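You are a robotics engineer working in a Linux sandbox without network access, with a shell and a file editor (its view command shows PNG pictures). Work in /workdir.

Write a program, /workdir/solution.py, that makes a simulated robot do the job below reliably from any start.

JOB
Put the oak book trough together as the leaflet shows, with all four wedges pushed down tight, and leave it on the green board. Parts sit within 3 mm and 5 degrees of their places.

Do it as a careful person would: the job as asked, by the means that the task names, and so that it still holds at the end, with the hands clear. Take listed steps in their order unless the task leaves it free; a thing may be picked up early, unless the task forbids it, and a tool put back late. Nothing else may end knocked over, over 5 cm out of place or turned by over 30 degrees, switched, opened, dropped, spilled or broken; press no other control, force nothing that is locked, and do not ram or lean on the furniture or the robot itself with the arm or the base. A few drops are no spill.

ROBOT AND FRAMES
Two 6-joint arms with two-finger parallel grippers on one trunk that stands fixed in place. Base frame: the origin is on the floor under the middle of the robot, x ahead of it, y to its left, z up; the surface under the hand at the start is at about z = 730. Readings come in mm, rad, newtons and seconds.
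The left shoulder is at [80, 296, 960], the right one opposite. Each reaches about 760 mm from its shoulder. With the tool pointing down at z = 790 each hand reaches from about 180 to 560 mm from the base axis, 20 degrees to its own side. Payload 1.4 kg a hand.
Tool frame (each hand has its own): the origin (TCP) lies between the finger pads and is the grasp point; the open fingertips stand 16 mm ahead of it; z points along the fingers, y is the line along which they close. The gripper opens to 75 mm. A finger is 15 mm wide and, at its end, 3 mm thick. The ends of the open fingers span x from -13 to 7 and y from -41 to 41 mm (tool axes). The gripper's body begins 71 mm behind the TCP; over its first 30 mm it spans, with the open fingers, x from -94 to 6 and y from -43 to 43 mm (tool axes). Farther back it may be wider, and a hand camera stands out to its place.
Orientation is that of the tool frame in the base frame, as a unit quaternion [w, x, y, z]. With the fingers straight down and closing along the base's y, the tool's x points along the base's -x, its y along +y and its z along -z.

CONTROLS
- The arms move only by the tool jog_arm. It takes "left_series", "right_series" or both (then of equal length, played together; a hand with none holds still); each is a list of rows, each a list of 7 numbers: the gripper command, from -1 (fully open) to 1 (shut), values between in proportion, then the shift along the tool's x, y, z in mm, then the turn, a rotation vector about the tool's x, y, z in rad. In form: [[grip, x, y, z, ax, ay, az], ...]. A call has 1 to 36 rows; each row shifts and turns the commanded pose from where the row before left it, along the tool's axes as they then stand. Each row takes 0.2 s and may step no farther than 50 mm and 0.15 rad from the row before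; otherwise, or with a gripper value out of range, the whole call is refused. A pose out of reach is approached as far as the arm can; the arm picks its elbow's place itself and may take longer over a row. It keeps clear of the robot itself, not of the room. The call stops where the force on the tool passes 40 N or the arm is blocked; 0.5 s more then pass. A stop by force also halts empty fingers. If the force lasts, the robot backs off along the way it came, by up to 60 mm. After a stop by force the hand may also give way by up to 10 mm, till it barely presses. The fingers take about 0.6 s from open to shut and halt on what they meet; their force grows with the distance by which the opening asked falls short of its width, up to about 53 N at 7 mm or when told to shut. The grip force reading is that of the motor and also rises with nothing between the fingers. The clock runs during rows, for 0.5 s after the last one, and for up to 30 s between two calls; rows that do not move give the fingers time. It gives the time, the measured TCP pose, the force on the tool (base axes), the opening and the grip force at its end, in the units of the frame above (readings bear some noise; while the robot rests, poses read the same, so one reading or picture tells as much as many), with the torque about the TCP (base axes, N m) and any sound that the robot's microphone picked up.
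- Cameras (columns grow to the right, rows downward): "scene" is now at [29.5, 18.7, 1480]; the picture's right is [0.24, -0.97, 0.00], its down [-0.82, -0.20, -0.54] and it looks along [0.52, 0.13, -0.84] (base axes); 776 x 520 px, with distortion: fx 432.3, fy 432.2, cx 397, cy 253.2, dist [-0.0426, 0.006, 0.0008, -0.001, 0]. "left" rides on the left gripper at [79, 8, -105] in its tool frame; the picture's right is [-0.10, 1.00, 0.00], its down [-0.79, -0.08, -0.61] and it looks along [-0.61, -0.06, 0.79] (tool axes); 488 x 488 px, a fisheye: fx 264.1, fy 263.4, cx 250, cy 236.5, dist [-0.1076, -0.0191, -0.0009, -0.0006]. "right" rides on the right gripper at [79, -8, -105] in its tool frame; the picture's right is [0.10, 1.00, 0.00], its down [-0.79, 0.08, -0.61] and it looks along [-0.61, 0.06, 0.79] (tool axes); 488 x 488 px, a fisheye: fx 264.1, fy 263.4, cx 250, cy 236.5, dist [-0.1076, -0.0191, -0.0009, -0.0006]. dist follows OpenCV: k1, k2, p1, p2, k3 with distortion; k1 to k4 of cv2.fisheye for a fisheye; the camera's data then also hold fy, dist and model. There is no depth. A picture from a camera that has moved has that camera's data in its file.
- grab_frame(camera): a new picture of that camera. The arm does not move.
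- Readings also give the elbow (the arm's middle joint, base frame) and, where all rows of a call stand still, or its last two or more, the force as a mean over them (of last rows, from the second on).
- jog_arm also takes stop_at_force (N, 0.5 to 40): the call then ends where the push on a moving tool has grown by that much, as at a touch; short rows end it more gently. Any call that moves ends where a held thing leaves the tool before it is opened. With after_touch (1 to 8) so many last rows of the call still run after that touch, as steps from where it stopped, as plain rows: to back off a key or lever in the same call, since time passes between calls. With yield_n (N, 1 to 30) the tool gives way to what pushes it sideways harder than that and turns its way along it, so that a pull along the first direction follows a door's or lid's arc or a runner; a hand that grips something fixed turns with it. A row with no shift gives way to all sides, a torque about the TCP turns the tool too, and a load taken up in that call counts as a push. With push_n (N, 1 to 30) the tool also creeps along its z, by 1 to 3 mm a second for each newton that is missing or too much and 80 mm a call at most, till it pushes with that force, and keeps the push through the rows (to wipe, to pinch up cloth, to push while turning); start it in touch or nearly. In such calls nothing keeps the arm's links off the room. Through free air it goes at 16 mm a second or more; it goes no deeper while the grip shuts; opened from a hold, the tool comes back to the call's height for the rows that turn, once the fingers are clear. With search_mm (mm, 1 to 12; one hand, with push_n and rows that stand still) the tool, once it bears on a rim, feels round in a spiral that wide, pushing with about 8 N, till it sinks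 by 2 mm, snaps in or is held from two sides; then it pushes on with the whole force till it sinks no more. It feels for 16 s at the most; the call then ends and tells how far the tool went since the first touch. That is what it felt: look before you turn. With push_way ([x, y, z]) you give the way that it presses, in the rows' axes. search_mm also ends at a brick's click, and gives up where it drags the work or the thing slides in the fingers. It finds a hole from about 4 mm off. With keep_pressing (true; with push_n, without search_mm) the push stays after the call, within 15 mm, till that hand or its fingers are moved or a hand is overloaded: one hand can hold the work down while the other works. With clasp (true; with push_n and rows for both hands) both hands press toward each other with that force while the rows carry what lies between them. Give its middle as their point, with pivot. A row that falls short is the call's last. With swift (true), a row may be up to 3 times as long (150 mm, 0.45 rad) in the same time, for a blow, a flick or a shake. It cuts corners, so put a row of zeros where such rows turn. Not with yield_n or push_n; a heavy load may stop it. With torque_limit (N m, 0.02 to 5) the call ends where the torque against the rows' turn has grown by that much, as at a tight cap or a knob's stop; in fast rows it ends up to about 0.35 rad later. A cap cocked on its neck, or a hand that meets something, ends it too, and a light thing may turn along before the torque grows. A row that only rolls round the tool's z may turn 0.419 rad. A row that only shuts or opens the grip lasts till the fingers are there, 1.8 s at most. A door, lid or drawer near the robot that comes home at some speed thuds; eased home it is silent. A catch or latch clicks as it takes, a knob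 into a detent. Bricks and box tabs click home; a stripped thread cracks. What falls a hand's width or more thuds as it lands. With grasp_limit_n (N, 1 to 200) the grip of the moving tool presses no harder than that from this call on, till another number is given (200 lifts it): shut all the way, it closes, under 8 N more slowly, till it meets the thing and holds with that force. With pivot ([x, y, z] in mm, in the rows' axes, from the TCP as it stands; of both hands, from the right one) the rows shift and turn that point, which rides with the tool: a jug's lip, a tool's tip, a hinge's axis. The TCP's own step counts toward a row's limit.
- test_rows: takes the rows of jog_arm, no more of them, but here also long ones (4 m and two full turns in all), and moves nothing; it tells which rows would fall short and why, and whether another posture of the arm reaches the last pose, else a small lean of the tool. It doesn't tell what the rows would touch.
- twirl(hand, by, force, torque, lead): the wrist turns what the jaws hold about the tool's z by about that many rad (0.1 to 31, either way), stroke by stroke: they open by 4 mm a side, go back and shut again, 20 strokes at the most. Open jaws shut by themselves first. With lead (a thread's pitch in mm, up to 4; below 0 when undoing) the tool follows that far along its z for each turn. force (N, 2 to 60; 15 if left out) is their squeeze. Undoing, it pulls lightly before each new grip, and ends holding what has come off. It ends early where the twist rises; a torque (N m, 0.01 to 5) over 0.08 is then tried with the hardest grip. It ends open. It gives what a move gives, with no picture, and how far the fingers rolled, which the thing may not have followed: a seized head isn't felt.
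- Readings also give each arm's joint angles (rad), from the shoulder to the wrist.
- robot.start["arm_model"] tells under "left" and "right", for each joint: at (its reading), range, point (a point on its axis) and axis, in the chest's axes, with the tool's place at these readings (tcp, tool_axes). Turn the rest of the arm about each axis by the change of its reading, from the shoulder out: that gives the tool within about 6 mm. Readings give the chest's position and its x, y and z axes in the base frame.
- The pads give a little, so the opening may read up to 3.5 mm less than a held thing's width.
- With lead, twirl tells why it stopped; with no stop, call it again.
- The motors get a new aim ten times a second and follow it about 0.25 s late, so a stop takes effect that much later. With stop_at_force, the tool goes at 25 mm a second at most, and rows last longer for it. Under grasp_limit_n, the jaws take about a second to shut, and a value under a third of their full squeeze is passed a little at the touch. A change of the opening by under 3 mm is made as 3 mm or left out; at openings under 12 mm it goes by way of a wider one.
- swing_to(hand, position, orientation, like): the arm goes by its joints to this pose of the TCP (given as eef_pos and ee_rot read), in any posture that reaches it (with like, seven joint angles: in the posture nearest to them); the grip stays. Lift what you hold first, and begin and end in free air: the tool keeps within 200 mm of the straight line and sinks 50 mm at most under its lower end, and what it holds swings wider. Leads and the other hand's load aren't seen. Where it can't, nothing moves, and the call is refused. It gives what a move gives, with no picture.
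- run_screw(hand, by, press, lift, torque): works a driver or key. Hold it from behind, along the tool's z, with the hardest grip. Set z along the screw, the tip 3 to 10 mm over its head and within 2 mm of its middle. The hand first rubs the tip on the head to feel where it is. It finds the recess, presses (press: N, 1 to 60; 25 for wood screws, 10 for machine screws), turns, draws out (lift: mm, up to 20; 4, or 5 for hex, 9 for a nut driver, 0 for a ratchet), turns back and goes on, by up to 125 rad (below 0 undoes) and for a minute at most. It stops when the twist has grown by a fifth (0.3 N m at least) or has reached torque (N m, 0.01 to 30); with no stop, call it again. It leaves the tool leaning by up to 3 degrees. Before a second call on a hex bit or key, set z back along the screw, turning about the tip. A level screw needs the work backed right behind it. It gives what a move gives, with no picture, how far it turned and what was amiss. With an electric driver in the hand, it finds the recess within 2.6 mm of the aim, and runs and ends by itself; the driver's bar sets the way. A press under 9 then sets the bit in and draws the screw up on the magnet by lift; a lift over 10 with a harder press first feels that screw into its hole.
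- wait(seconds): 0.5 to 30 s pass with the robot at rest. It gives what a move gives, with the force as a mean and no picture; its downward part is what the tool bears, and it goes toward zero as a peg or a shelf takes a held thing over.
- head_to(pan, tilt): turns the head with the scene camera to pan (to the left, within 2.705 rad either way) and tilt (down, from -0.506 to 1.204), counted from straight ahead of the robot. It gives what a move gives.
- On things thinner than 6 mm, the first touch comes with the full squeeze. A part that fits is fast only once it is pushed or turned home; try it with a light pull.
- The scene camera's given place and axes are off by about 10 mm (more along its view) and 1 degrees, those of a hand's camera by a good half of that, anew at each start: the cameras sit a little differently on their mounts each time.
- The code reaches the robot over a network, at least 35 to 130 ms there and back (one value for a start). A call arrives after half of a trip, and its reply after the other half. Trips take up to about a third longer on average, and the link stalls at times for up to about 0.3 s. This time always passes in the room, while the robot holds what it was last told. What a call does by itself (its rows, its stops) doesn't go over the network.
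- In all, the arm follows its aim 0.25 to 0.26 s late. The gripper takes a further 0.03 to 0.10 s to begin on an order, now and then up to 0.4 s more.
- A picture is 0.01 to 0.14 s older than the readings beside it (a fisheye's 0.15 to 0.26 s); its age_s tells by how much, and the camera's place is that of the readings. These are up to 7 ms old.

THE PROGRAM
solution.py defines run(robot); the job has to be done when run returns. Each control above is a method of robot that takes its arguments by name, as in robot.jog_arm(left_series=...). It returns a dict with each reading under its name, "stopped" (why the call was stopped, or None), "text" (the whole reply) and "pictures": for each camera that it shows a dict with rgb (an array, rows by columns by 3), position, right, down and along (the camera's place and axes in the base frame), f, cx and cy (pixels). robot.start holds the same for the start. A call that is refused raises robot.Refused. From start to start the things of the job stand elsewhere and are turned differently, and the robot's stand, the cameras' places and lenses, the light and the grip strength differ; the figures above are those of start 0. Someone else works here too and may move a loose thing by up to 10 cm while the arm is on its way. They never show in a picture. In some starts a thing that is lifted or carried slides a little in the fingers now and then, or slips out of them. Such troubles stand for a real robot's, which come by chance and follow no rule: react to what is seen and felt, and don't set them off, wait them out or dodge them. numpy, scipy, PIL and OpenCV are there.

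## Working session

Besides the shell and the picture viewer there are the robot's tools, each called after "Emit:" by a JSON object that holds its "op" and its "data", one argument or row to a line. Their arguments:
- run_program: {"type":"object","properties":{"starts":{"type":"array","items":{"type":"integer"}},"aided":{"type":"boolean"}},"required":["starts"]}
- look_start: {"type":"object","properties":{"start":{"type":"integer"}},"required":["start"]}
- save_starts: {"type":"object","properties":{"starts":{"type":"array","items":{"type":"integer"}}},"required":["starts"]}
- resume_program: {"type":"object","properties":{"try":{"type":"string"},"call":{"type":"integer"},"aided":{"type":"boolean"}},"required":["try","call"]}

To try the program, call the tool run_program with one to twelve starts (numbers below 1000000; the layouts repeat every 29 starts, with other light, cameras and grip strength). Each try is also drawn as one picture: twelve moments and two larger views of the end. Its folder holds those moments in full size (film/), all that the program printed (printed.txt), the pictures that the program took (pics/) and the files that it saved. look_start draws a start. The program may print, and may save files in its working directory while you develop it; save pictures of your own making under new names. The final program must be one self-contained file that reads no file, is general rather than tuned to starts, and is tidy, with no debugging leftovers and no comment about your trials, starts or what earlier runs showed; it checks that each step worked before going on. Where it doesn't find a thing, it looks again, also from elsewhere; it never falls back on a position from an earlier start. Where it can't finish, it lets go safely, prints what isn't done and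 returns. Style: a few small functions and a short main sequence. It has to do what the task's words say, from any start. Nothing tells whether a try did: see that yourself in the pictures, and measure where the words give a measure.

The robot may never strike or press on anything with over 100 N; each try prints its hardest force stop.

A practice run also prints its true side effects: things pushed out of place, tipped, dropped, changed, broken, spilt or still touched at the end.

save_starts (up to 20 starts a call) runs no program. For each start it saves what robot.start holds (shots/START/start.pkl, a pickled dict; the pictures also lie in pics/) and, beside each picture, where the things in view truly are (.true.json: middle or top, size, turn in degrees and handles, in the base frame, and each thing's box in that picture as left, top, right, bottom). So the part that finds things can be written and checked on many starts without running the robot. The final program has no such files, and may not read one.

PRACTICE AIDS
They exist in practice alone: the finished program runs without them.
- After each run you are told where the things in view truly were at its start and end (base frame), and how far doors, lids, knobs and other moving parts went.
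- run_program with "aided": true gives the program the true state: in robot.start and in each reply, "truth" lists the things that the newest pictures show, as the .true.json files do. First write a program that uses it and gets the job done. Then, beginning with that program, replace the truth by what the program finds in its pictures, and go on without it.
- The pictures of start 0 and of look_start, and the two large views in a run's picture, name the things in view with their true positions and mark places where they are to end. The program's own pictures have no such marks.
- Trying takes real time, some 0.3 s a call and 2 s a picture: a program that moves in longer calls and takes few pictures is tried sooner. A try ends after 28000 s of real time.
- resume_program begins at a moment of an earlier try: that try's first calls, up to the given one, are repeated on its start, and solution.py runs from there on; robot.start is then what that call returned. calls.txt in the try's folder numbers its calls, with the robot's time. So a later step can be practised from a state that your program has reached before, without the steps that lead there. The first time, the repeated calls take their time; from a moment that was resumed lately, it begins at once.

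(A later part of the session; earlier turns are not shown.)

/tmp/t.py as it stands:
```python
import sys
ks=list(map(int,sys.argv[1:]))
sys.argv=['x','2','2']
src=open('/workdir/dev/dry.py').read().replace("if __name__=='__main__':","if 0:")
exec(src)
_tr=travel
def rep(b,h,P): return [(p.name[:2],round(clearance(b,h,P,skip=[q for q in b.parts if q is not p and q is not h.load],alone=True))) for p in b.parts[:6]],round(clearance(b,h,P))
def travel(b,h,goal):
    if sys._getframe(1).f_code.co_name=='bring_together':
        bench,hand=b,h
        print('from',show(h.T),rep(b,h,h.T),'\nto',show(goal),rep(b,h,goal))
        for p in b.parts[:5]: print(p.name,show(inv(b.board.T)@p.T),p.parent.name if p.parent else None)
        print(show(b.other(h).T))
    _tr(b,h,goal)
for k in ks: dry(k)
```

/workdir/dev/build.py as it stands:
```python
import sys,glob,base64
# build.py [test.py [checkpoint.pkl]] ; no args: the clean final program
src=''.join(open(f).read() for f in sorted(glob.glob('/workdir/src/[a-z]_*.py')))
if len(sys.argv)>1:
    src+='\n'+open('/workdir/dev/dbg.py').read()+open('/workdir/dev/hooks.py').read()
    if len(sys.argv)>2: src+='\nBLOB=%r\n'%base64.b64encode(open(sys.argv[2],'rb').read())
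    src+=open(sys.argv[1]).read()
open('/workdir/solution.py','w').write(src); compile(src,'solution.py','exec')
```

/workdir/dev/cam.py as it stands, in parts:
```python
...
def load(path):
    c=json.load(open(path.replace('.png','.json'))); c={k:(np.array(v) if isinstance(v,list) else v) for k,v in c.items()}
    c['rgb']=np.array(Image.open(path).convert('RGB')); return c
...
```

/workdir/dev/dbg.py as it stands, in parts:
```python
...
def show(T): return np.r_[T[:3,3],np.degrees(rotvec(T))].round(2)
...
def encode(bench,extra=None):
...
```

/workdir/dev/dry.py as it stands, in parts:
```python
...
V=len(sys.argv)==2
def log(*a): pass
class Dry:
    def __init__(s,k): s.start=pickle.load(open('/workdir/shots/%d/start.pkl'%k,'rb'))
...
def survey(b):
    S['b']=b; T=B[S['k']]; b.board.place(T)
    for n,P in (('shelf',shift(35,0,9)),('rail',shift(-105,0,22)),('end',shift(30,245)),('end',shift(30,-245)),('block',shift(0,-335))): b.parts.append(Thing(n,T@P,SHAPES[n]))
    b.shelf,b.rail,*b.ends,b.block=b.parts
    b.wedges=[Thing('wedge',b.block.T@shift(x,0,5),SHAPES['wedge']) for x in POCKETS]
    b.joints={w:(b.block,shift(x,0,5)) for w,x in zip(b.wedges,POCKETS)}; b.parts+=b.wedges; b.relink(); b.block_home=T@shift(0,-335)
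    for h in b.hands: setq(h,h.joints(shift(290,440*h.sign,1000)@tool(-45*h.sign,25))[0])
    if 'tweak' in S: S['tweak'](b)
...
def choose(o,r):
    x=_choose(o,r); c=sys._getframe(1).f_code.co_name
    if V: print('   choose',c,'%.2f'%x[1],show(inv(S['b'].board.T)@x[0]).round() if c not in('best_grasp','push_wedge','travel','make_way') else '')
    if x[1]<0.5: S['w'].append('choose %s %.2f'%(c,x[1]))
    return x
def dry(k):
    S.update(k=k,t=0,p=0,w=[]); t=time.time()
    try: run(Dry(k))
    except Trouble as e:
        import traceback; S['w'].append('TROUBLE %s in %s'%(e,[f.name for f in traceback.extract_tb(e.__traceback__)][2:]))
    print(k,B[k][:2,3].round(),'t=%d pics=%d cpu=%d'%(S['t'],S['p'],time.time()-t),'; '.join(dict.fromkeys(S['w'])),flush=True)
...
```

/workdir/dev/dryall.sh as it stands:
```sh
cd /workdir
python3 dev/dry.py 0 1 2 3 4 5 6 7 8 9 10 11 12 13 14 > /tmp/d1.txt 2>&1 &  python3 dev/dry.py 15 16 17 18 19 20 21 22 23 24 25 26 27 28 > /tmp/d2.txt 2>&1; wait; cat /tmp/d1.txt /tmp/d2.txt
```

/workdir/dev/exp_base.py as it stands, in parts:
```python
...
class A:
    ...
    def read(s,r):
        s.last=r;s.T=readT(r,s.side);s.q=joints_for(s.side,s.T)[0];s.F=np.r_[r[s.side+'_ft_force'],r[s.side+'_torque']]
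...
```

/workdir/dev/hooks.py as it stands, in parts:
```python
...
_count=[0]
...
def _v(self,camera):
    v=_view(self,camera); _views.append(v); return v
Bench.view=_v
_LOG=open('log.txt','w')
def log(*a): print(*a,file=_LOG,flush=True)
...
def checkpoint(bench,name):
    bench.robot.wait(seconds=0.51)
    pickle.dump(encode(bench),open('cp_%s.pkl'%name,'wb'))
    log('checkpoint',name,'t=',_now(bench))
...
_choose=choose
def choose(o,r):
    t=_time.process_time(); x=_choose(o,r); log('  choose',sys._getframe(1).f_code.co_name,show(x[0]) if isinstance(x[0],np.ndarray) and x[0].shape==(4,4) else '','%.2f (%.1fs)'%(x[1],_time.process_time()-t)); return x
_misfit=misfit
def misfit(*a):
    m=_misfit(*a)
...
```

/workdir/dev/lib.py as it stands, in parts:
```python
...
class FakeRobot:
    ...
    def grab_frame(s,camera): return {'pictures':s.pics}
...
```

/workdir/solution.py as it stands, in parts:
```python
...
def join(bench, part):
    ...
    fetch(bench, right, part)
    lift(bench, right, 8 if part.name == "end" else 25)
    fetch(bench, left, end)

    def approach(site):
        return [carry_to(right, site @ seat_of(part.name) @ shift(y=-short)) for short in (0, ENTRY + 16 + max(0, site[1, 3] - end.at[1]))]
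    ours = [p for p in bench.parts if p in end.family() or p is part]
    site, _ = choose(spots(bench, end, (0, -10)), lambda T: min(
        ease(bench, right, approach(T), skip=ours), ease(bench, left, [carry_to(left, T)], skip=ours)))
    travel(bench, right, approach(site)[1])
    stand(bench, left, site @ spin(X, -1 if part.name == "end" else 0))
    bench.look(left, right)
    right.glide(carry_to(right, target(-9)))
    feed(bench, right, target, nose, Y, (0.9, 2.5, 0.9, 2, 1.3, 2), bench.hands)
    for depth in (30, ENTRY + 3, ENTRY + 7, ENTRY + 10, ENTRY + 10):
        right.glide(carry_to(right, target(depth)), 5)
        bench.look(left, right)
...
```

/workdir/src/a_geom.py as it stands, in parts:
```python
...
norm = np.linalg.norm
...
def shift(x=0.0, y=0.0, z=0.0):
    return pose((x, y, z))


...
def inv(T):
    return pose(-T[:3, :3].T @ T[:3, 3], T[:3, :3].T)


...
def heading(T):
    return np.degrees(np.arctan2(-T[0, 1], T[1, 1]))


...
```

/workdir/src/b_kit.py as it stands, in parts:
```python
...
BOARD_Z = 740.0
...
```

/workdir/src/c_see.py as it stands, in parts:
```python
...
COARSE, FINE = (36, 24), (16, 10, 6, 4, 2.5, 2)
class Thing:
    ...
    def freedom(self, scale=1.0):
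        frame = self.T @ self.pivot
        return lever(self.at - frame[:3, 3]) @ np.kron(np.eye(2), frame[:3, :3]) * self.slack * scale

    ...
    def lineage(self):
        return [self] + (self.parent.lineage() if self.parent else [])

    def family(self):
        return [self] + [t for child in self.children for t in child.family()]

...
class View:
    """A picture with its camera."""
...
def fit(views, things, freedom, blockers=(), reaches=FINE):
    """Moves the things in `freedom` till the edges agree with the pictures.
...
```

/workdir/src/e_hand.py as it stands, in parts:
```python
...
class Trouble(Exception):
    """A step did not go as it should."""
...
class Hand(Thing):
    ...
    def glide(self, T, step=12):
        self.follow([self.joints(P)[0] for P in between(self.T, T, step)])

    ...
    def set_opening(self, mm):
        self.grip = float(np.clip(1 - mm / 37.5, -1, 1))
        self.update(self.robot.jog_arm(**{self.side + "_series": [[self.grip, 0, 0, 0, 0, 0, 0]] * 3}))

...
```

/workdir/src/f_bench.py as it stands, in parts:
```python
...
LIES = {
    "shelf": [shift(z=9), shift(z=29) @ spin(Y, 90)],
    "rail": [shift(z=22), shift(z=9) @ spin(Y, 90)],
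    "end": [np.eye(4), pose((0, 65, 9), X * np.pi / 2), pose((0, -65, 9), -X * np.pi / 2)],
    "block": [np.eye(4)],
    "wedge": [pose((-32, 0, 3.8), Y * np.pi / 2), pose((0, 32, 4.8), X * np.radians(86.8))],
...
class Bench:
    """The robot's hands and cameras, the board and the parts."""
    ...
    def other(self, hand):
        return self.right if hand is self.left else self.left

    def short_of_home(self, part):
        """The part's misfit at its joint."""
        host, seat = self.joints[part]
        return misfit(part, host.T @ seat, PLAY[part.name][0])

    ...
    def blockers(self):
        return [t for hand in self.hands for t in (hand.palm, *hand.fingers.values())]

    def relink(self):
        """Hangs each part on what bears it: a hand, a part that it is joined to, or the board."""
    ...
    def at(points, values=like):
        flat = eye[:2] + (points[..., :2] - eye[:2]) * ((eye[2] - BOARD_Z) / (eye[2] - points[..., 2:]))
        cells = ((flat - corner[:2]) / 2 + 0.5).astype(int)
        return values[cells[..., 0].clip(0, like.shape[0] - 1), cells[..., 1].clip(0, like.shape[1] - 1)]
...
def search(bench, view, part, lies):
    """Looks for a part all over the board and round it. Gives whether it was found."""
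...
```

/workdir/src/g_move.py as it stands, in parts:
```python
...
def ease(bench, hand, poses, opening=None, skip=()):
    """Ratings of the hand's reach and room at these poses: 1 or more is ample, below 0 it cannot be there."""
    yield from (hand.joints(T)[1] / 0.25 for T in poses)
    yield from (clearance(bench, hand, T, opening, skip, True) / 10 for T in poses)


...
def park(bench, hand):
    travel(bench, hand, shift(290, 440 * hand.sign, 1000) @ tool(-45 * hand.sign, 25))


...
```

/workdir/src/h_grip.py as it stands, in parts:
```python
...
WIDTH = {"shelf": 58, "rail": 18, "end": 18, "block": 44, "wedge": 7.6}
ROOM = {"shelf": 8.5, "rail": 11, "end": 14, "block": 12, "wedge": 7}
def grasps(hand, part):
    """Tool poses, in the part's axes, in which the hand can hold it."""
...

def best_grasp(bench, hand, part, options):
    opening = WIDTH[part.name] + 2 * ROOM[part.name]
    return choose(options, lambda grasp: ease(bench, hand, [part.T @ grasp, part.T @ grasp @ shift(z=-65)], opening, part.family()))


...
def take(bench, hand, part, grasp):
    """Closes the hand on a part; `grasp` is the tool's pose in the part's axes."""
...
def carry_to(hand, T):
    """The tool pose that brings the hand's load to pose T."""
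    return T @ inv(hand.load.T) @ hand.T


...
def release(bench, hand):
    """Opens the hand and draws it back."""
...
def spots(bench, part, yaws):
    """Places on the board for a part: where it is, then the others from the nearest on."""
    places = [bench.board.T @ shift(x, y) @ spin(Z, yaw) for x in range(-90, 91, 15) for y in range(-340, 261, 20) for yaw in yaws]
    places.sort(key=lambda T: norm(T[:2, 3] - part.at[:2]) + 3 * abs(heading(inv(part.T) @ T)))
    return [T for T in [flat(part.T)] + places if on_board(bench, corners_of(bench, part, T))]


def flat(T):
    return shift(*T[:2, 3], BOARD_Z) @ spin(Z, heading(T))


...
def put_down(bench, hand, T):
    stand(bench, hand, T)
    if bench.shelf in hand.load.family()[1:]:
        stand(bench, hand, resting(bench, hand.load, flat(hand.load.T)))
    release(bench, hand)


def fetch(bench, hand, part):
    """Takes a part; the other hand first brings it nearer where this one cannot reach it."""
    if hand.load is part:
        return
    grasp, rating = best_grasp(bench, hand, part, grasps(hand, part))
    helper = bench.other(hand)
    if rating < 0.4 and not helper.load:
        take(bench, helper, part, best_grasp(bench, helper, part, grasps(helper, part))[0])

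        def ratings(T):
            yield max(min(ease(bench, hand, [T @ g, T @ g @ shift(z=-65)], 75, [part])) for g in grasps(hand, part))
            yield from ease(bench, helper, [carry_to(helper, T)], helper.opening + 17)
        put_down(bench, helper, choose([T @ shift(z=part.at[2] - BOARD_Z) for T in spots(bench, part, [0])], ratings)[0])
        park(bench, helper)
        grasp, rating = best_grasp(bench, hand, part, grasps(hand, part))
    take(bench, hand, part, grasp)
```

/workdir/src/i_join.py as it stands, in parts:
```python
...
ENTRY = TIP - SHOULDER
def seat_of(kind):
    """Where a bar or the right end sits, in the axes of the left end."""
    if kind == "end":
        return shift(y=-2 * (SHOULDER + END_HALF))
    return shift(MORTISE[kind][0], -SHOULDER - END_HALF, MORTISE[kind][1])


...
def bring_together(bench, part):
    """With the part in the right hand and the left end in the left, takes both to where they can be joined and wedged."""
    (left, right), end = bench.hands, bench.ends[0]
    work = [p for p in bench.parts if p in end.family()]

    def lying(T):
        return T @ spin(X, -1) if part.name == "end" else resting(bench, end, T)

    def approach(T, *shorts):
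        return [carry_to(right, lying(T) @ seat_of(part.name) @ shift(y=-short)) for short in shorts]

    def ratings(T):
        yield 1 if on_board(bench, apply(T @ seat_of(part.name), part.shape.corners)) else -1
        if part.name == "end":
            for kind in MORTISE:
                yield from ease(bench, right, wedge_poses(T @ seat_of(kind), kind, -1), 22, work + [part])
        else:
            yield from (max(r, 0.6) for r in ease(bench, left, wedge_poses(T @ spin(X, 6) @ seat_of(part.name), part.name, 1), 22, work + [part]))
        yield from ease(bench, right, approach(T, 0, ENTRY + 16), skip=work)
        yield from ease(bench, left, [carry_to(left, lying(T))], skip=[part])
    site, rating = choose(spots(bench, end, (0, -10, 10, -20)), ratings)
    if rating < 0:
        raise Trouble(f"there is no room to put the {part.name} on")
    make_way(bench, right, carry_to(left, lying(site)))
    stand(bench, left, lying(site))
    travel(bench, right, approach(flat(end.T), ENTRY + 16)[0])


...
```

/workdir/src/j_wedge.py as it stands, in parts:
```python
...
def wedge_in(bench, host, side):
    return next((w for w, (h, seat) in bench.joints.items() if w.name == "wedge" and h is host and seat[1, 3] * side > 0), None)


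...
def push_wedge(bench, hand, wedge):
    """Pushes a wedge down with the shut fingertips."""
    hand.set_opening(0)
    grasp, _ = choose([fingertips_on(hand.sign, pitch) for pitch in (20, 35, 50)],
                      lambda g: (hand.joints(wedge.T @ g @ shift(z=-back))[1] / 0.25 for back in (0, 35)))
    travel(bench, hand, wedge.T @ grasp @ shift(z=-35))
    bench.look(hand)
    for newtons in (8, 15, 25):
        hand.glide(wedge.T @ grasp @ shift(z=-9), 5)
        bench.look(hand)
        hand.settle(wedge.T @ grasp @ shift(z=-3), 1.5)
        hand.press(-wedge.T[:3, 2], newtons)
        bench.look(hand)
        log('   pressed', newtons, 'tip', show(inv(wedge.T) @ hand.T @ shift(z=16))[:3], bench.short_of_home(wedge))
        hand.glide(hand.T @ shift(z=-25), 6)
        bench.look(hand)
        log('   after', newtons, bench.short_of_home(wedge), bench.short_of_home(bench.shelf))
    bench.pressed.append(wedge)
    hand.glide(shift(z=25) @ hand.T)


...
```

```bash
cd /workdir; python3 - <<'E'
s=open('src/h_grip.py').read()
s=s.replace("""def best_grasp(bench, hand, part, options):
    opening = WIDTH[part.name] + 2 * ROOM[part.name]
    return choose(options, lambda grasp: ease(bench, hand, [part.T @ grasp, part.T @ grasp @ shift(z=-65)], opening, part.family()))
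""","""def best_grasp(bench, hand, part, T):
    \"\"\"The easiest grasp on the part, were it at pose T, and its rating.\"\"\"
    opening = WIDTH[part.name] + 2 * ROOM[part.name]
    return choose(grasps(hand, part), lambda g: ease(bench, hand, [T @ g @ shift(z=-back) for back in (0, 30, 65)], opening, part.family()))
""")
a=s.index("    grasp, rating = best_grasp(bench, hand, part, grasps(hand, part))\n    helper")
s=s[:a]+'''    helper = bench.other(hand)
    if best_grasp(bench, hand, part, part.T)[1] < 0.4 and not helper.load:
        take(bench, helper, part, best_grasp(bench, helper, part, part.T)[0])

        def ratings(T):
            yield from ease(bench, helper, [carry_to(helper, T)], helper.opening + 17)
            yield 1.3 * best_grasp(bench, hand, part, T)[1]
        put_down(bench, helper, choose([T @ shift(z=part.at[2] - BOARD_Z) for T in spots(bench, part, (0, -12, -24))], ratings)[0])
        park(bench, helper)
    take(bench, hand, part, best_grasp(bench, hand, part, part.T)[0])
'''
open('src/h_grip.py','w').write(s)
s=open('src/i_join.py').read()
s=s.replace("""        yield from ease(bench, right, approach(T, 0, ENTRY + 16), skip=work)
""","""        yield from ease(bench, right, approach(T, 0, ENTRY + 16, ENTRY + 40), skip=work)
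""")
open('src/i_join.py','w').write(s)
s=open('dev/dry.py').read()
s=s.replace("""    if V: print('   choose'""","""    if sys._getframe(2).f_code.co_name=='ratings': return x
    if V: print('   choose'""")
open('dev/dry.py','w').write(s)
s=open('dev/hooks.py').read()
s=s.replace("x=_choose(o,r); log(","x=_choose(o,r)\n    if sys._getframe(2).f_code.co_name=='ratings' or (sys._getframe(1).f_code.co_name=='travel' and x[1]>0.9): return x\n    log(")
open('dev/hooks.py','w').write(s)
E
python3 dev/dry.py 3 6 18 14 0 & python3 dev/dry.py 23 26 8 15; wait
```

```text
3 [432.  81.] t=800 pics=176 cpu=18 
23 [526. 162.] t=811 pics=180 cpu=19 choose best_grasp -1.28
6 [397. 122.] t=304 pics=67 cpu=14 choose travel -0.27; TROUBLE the right hand has no free way in ['join', 'bring_together', 'travel']
26 [526. 117.] t=852 pics=187 cpu=28 choose best_grasp -0.68
18 [475.  84.] t=800 pics=176 cpu=26 choose travel 0.49
8 [532.  78.] t=850 pics=183 cpu=21 choose best_grasp -0.57
14 [436. 107.] t=773 pics=171 cpu=18 
15 [382.  92.] t=307 pics=67 cpu=18 choose travel -0.14; TROUBLE the right hand has no free way in ['join', 'bring_together', 'travel']
0 [432. 170.] t=752 pics=164 cpu=24 choose best_grasp 0.42
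```

```bash
cd /workdir; python3 /tmp/t.py 6 | tail -9 & python3 /tmp/t.py 15 > /tmp/o15; wait; tail -9 /tmp/o15
```

```text
from [ 292.     97.    796.   -104.09  104.09   37.89] ([('sh', 37), ('ra', 37), ('en', 37), ('en', 37), ('bl', 37), ('we', 37)], 24) 
to [ 495.67    7.79  831.32 -109.69   92.04   46.96] ([('sh', 36), ('ra', 63), ('en', 16), ('en', 10), ('bl', 63), ('we', 55)], 10)
shelf [ 15.62 -24.44  26.79   6.33   0.55   9.99] end
rail [-105.    0.   47.    0.   -0.    0.] right hand
end [15.01 99.95  1.    6.33  0.55  9.99] left hand
end [  30. -245.    0.    0.    0.    0.] None
block [  -0. -340.   -0.   -0.    0.   -8.] None
[396.17 208.15 838.39 -10.13 144.9   12.02]
6 [397. 122.] t=304 pics=67 cpu=15 choose travel -0.27; TROUBLE the right hand has no free way in ['join', 'bring_together', 'travel', 'travel']
from [ 277.45   65.17  796.   -105.11  103.3    38.26] ([('sh', 37), ('ra', 37), ('en', 37), ('en', 37), ('bl', 37), ('we', 37)], 28) 
to [ 497.64  -20.21  831.32 -110.64   91.21   47.36] ([('sh', 36), ('ra', 63), ('en', 16), ('en', 23), ('bl', 63), ('we', 55)], 16)
shelf [ 30.62 -24.44  26.79   6.33   0.55   9.99] end
rail [-105.   -0.   47.   -0.    0.   -0.] right hand
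end [30.01 99.95  1.    6.33  0.55  9.99] left hand
end [  30. -245.    0.    0.    0.    0.] None
block [ -30. -320.    0.   -0.   -0.  -16.] None
[394.66 178.38 838.39 -11.4  144.85  12.41]
15 [382.  92.] t=307 pics=67 cpu=18 choose travel -0.14; TROUBLE the right hand has no free way in ['join', 'bring_together', 'travel', 'travel']
```

```bash
cd /workdir; python3 - <<'E'
s=open('src/i_join.py').read()
s=s.replace("""    def approach(T, *shorts):
        return [carry_to(right, lying(T) @ seat_of(part.name) @ shift(y=-short)) for short in shorts]
""","""    def approach(T):
        way = [(0, 0), (0, 16 + ENTRY), (0, 40 + ENTRY)] + [(50, 40 + ENTRY), (100, 40 + ENTRY)] * (part.name == "rail")
        return [carry_to(right, lying(T) @ seat_of(part.name) @ shift(-x, -y)) for x, y in way]
""")
s=s.replace("approach(T, 0, ENTRY + 16, ENTRY + 40)","approach(T)").replace("approach(flat(end.T), ENTRY + 16)[0]","approach(flat(end.T))[1]")
open('src/i_join.py','w').write(s)
E
time bash dev/dryall.sh
```

```text
0 [432. 170.] t=756 pics=166 cpu=21 choose best_grasp 0.42
1 [445. -56.] t=797 pics=174 cpu=17 
2 [438.  33.] t=802 pics=176 cpu=19 
3 [432.  81.] t=800 pics=176 cpu=19 
4 [444. -24.] t=794 pics=174 cpu=16 
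5 [437. -40.] t=797 pics=174 cpu=18 
6 [397. 122.] t=782 pics=169 cpu=21 
7 [435.   4.] t=801 pics=176 cpu=22 
8 [532.  78.] t=850 pics=183 cpu=22 choose best_grasp -0.57
9 [424. 134.] t=751 pics=164 cpu=20 
10 [437.  39.] t=797 pics=174 cpu=18 
11 [530. 100.] t=845 pics=183 cpu=22 choose best_grasp -0.70
12 [442. -38.] t=794 pics=174 cpu=16 
13 [433.  46.] t=798 pics=174 cpu=20 
14 [436. 107.] t=773 pics=171 cpu=17 
15 [382.  92.] t=810 pics=176 cpu=24 
16 [483.   5.] t=799 pics=176 cpu=15 
17 [527. 102.] t=845 pics=183 cpu=25 choose best_grasp -0.66
18 [475.  84.] t=800 pics=176 cpu=23 
19 [440. 127.] t=780 pics=169 cpu=19 
20 [393.   1.] t=799 pics=174 cpu=23 
21 [481.  29.] t=796 pics=174 cpu=17 
22 [492. -42.] t=789 pics=174 cpu=15 
23 [526. 162.] t=811 pics=180 cpu=20 choose best_grasp -1.28
24 [431. 126.] t=769 pics=167 cpu=17 
25 [481. -55.] t=799 pics=176 cpu=16 
26 [526. 117.] t=852 pics=187 cpu=29 choose best_grasp -0.68
27 [392.  64.] t=801 pics=174 cpu=21 
28 [435.   4.] t=801 pics=176 cpu=21 
real	4m56.584s
user	9m43.285s
sys	0m1.312s
```

```bash
cd /workdir; cat > src/z_main.py <<'E'


# ---------------------------------------------------------------- the job


def open_steps(bench):
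    """What is still to do, in the leaflet's order: words, function and arguments."""
    bars = bench.shelf, bench.rail
    for part, hand, wedged in ((bench.shelf, bench.left, bars[:1]), (bench.rail, bench.left, bars[1:]), (bench.ends[1], bench.right, bars)):
        if part not in bench.joints or bench.short_of_home(part)[1] < -3.5:
            yield f"putting the {part.name} on", join, part
        for bar in wedged:
            if wedge_in(bench, bar, hand.sign) not in bench.pressed:
                yield f"wedging the {bar.name} on the {hand.side}", fasten, hand, bar
    if norm(bench.block.at - bench.block_home[:3, 3]) > 25 or abs(heading(inv(bench.block_home) @ bench.block.T)) > 18:
        yield "putting the wedge block back", move_block, bench.block_home


def get_clear(bench, hand):
    """Takes a hand away from the work. It keeps only what it holds in free air."""
    if hand.load and hand.opening < WIDTH[hand.load.name] - 4.5:
        hand.load = None
        bench.relink()
    if hand.load and (hand.standing or hand.load in bench.joints):
        release(bench, hand)
    elif not hand.load and hand.at[2] < 930:
        hand.set_opening(hand.opening + 14)
        hand.glide(hand.T @ shift(z=-40))
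    park(bench, hand)


def recover(bench):
    """Clears the view and finds again what is not where it was thought to be."""
    for hand in (bench.right, bench.left):
        get_clear(bench, hand)
    view = bench.view(bench.head)
    bench.relink()
    loose = [p for p in bench.parts if p.lineage()[-1] in bench.parts]
    fit([view], loose, {p: p.freedom(2) for p in loose}, bench.blockers() + [p for p in bench.parts if p not in loose], FINE[2:])
    log('  scene', [(p.name, round(p.found, 2), p.in_view) for p in loose])
    for part in loose:
        if not part.parent and part.found < 0.7 and not search(bench, view, part, LIES[part.name]):
            raise Trouble(f"the {part.name} was not found again")
    log('  scene', [(p.name, round(p.found, 2), show(p.T)) for p in loose])


def run(robot):
    bench = Bench(robot)
    try:
        survey(bench)
        troubles = 0
        for _ in range(20):
            steps = list(open_steps(bench))
            if not steps or troubles > 3:
                break
            _, step, *arguments = steps[0]
            try:
                step(bench, *arguments)
                checkpoint(bench, str(len(steps)))
            except Trouble as trouble:
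                print(trouble)
                log('TROUBLE', trouble)
                troubles += 1
                recover(bench)
        for hand in bench.hands:
            park(bench, hand)
        print("left:", [s[0] for s in steps], [bench.short_of_home(p)[1:3] for p in bench.joints])
    except (Trouble, robot.Refused) as trouble:
        print("Stopped:", trouble)
E
python3 - <<'E'
s=open('/workdir/dev/hooks.py').read()
s=s.replace("""    v=_view(self,camera); _views.append(v); return v
""","""    r=self.robot.grab_frame(camera=camera.name); v=View(r["pictures"][camera.name],camera); _views.append(v)
    for t in r.get('truth') or []:
        k=t['name']; c=np.array(t.get('centre',t.get('top')),float); old=_TR.setdefault(k,[])
        if not any(norm(c-o)<0.6 for o in old[-12:]):
            old.append(c); print(_count[0],r['time_s'],k,c,t.get('size'),t.get('yaw'),file=_TL,flush=True)
    if camera.name=='scene': pickle.dump((encode(self,([],{})),[('scene',{**v.lens,'rgb':cv2.imencode('.png',v.lens['rgb'])[1]})]),open('s%03d.pkl'%_count[0],'wb'))
    return v
_TR={}; _TL=open('truth.txt','w')
""")
open('/workdir/dev/hooks.py','w').write(s)
s=open('/workdir/dev/dry.py').read()
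s=s.replace("def log(*a): pass","def log(*a): pass\ncheckpoint=log")
open('/workdir/dev/dry.py','w').write(s)
E
python3 - <<'E'
import json,glob
print(open(glob.glob('/workdir/shots/4/pics/*scene.true.json')[0]).read()[:1500])
E
: > /tmp/empty.py; python3 dev/build.py /tmp/empty.py; python3 dev/dry.py 4 4
```

```text
{"time_s": 0.0, "things": [{"name": "green board", "top": [444.0, -24.0, 740.0], "size": [760.0, 330.0], "yaw": -90.0}, {"name": "trough shelf", "centre": [479.0, -24.0, 749.0], "size": [328.0, 58.0, 18.0], "yaw": -90.0, "tilt": 0, "foot_top_z": [740.0, 758.0], "box": [347, 298, 485, 325]}, {"name": "trough rail", "centre": [339.0, -24.0, 762.0], "size": [328.0, 18.0, 44.0], "yaw": -90.0, "tilt": 0, "foot_top_z": [740.0, 784.0], "box": [338, 355, 495, 375]}, {"name": "trough end", "centre": [475.0, 221.0, 808.0], "size": [18.0, 140.0, 135.0], "yaw": -90.0, "tilt": 0, "foot_top_z": [740.0, 875.0], "box": [299, 258, 323, 338]}, {"name": "dark wedge", "centre": [384.0, -359.0, 777.0], "size": [17.0, 8.0, 64.0], "yaw": -90.0, "tilt": 0, "foot_top_z": [745.0, 809.0], "box": [566, 339, 580, 350]}, {"name": "dark wedge", "centre": [424.0, -359.0, 777.0], "size": [17.0, 8.0, 64.0], "yaw": -90.0, "tilt": 0, "foot_top_z": [745.0, 809.0], "box": [561, 322, 575, 334]}, {"name": "trough end", "centre": [474.0, -269.0, 808.0], "size": [18.0, 140.0, 135.0], "yaw": -90.0, "tilt": 0, "foot_top_z": [740.0, 875.0], "box": [509, 263, 538, 345]}, {"name": "dark wedge", "centre": [464.0, -359.0, 777.0], "size": [17.0, 8.0, 64.0], "yaw": -90.0, "tilt": 0, "foot_top_z": [745.0, 809.0], "box": [557, 306, 570, 318]}, {"name": "dark wedge", "centre": [504.0, -359.0, 777.0], "size": [17.0, 8.0, 64.0], "yaw": -90.0, "tilt": 0, "foot_top_z": [745.0, 809.0], "box": [553, 291, 565, 304]},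 {"name": "wedge bl
left: [] [array([-0.,  0.]), array([0., 0.]), array([-0.,  0.]), array([0., 0.]), array([ 0., -0.]), array([-0.,  0.]), array([-0.,  0.])]
4 [444. -24.] t=794 pics=174 cpu=15 
left: [] [array([-0.,  0.]), array([0., 0.]), array([-0.,  0.]), array([0., 0.]), array([ 0., -0.]), array([-0.,  0.]), array([-0.,  0.])]
4 [444. -24.] t=794 pics=174 cpu=15 
```

```bash
cd /workdir; sed -i "s/for t in r.get('truth') or \[\]:/tr=r.get('truth') or []\n    for t in (tr['things'] if isinstance(tr,dict) else tr):/" dev/hooks.py; sed -i 's/for newtons in (8, 15, 25):/for newtons in (10, 25):/' src/j_wedge.py; python3 dev/build.py /tmp/empty.py; grep -n "tr=r.get" -A3 solution.py
```

```text
1434:    tr=r.get('truth') or []
1435-    for t in (tr['things'] if isinstance(tr,dict) else tr):
1436-        k=t['name']; c=np.array(t.get('centre',t.get('top')),float); old=_TR.setdefault(k,[])
1437-        if not any(norm(c-o)<0.6 for o in old[-12:]):
```

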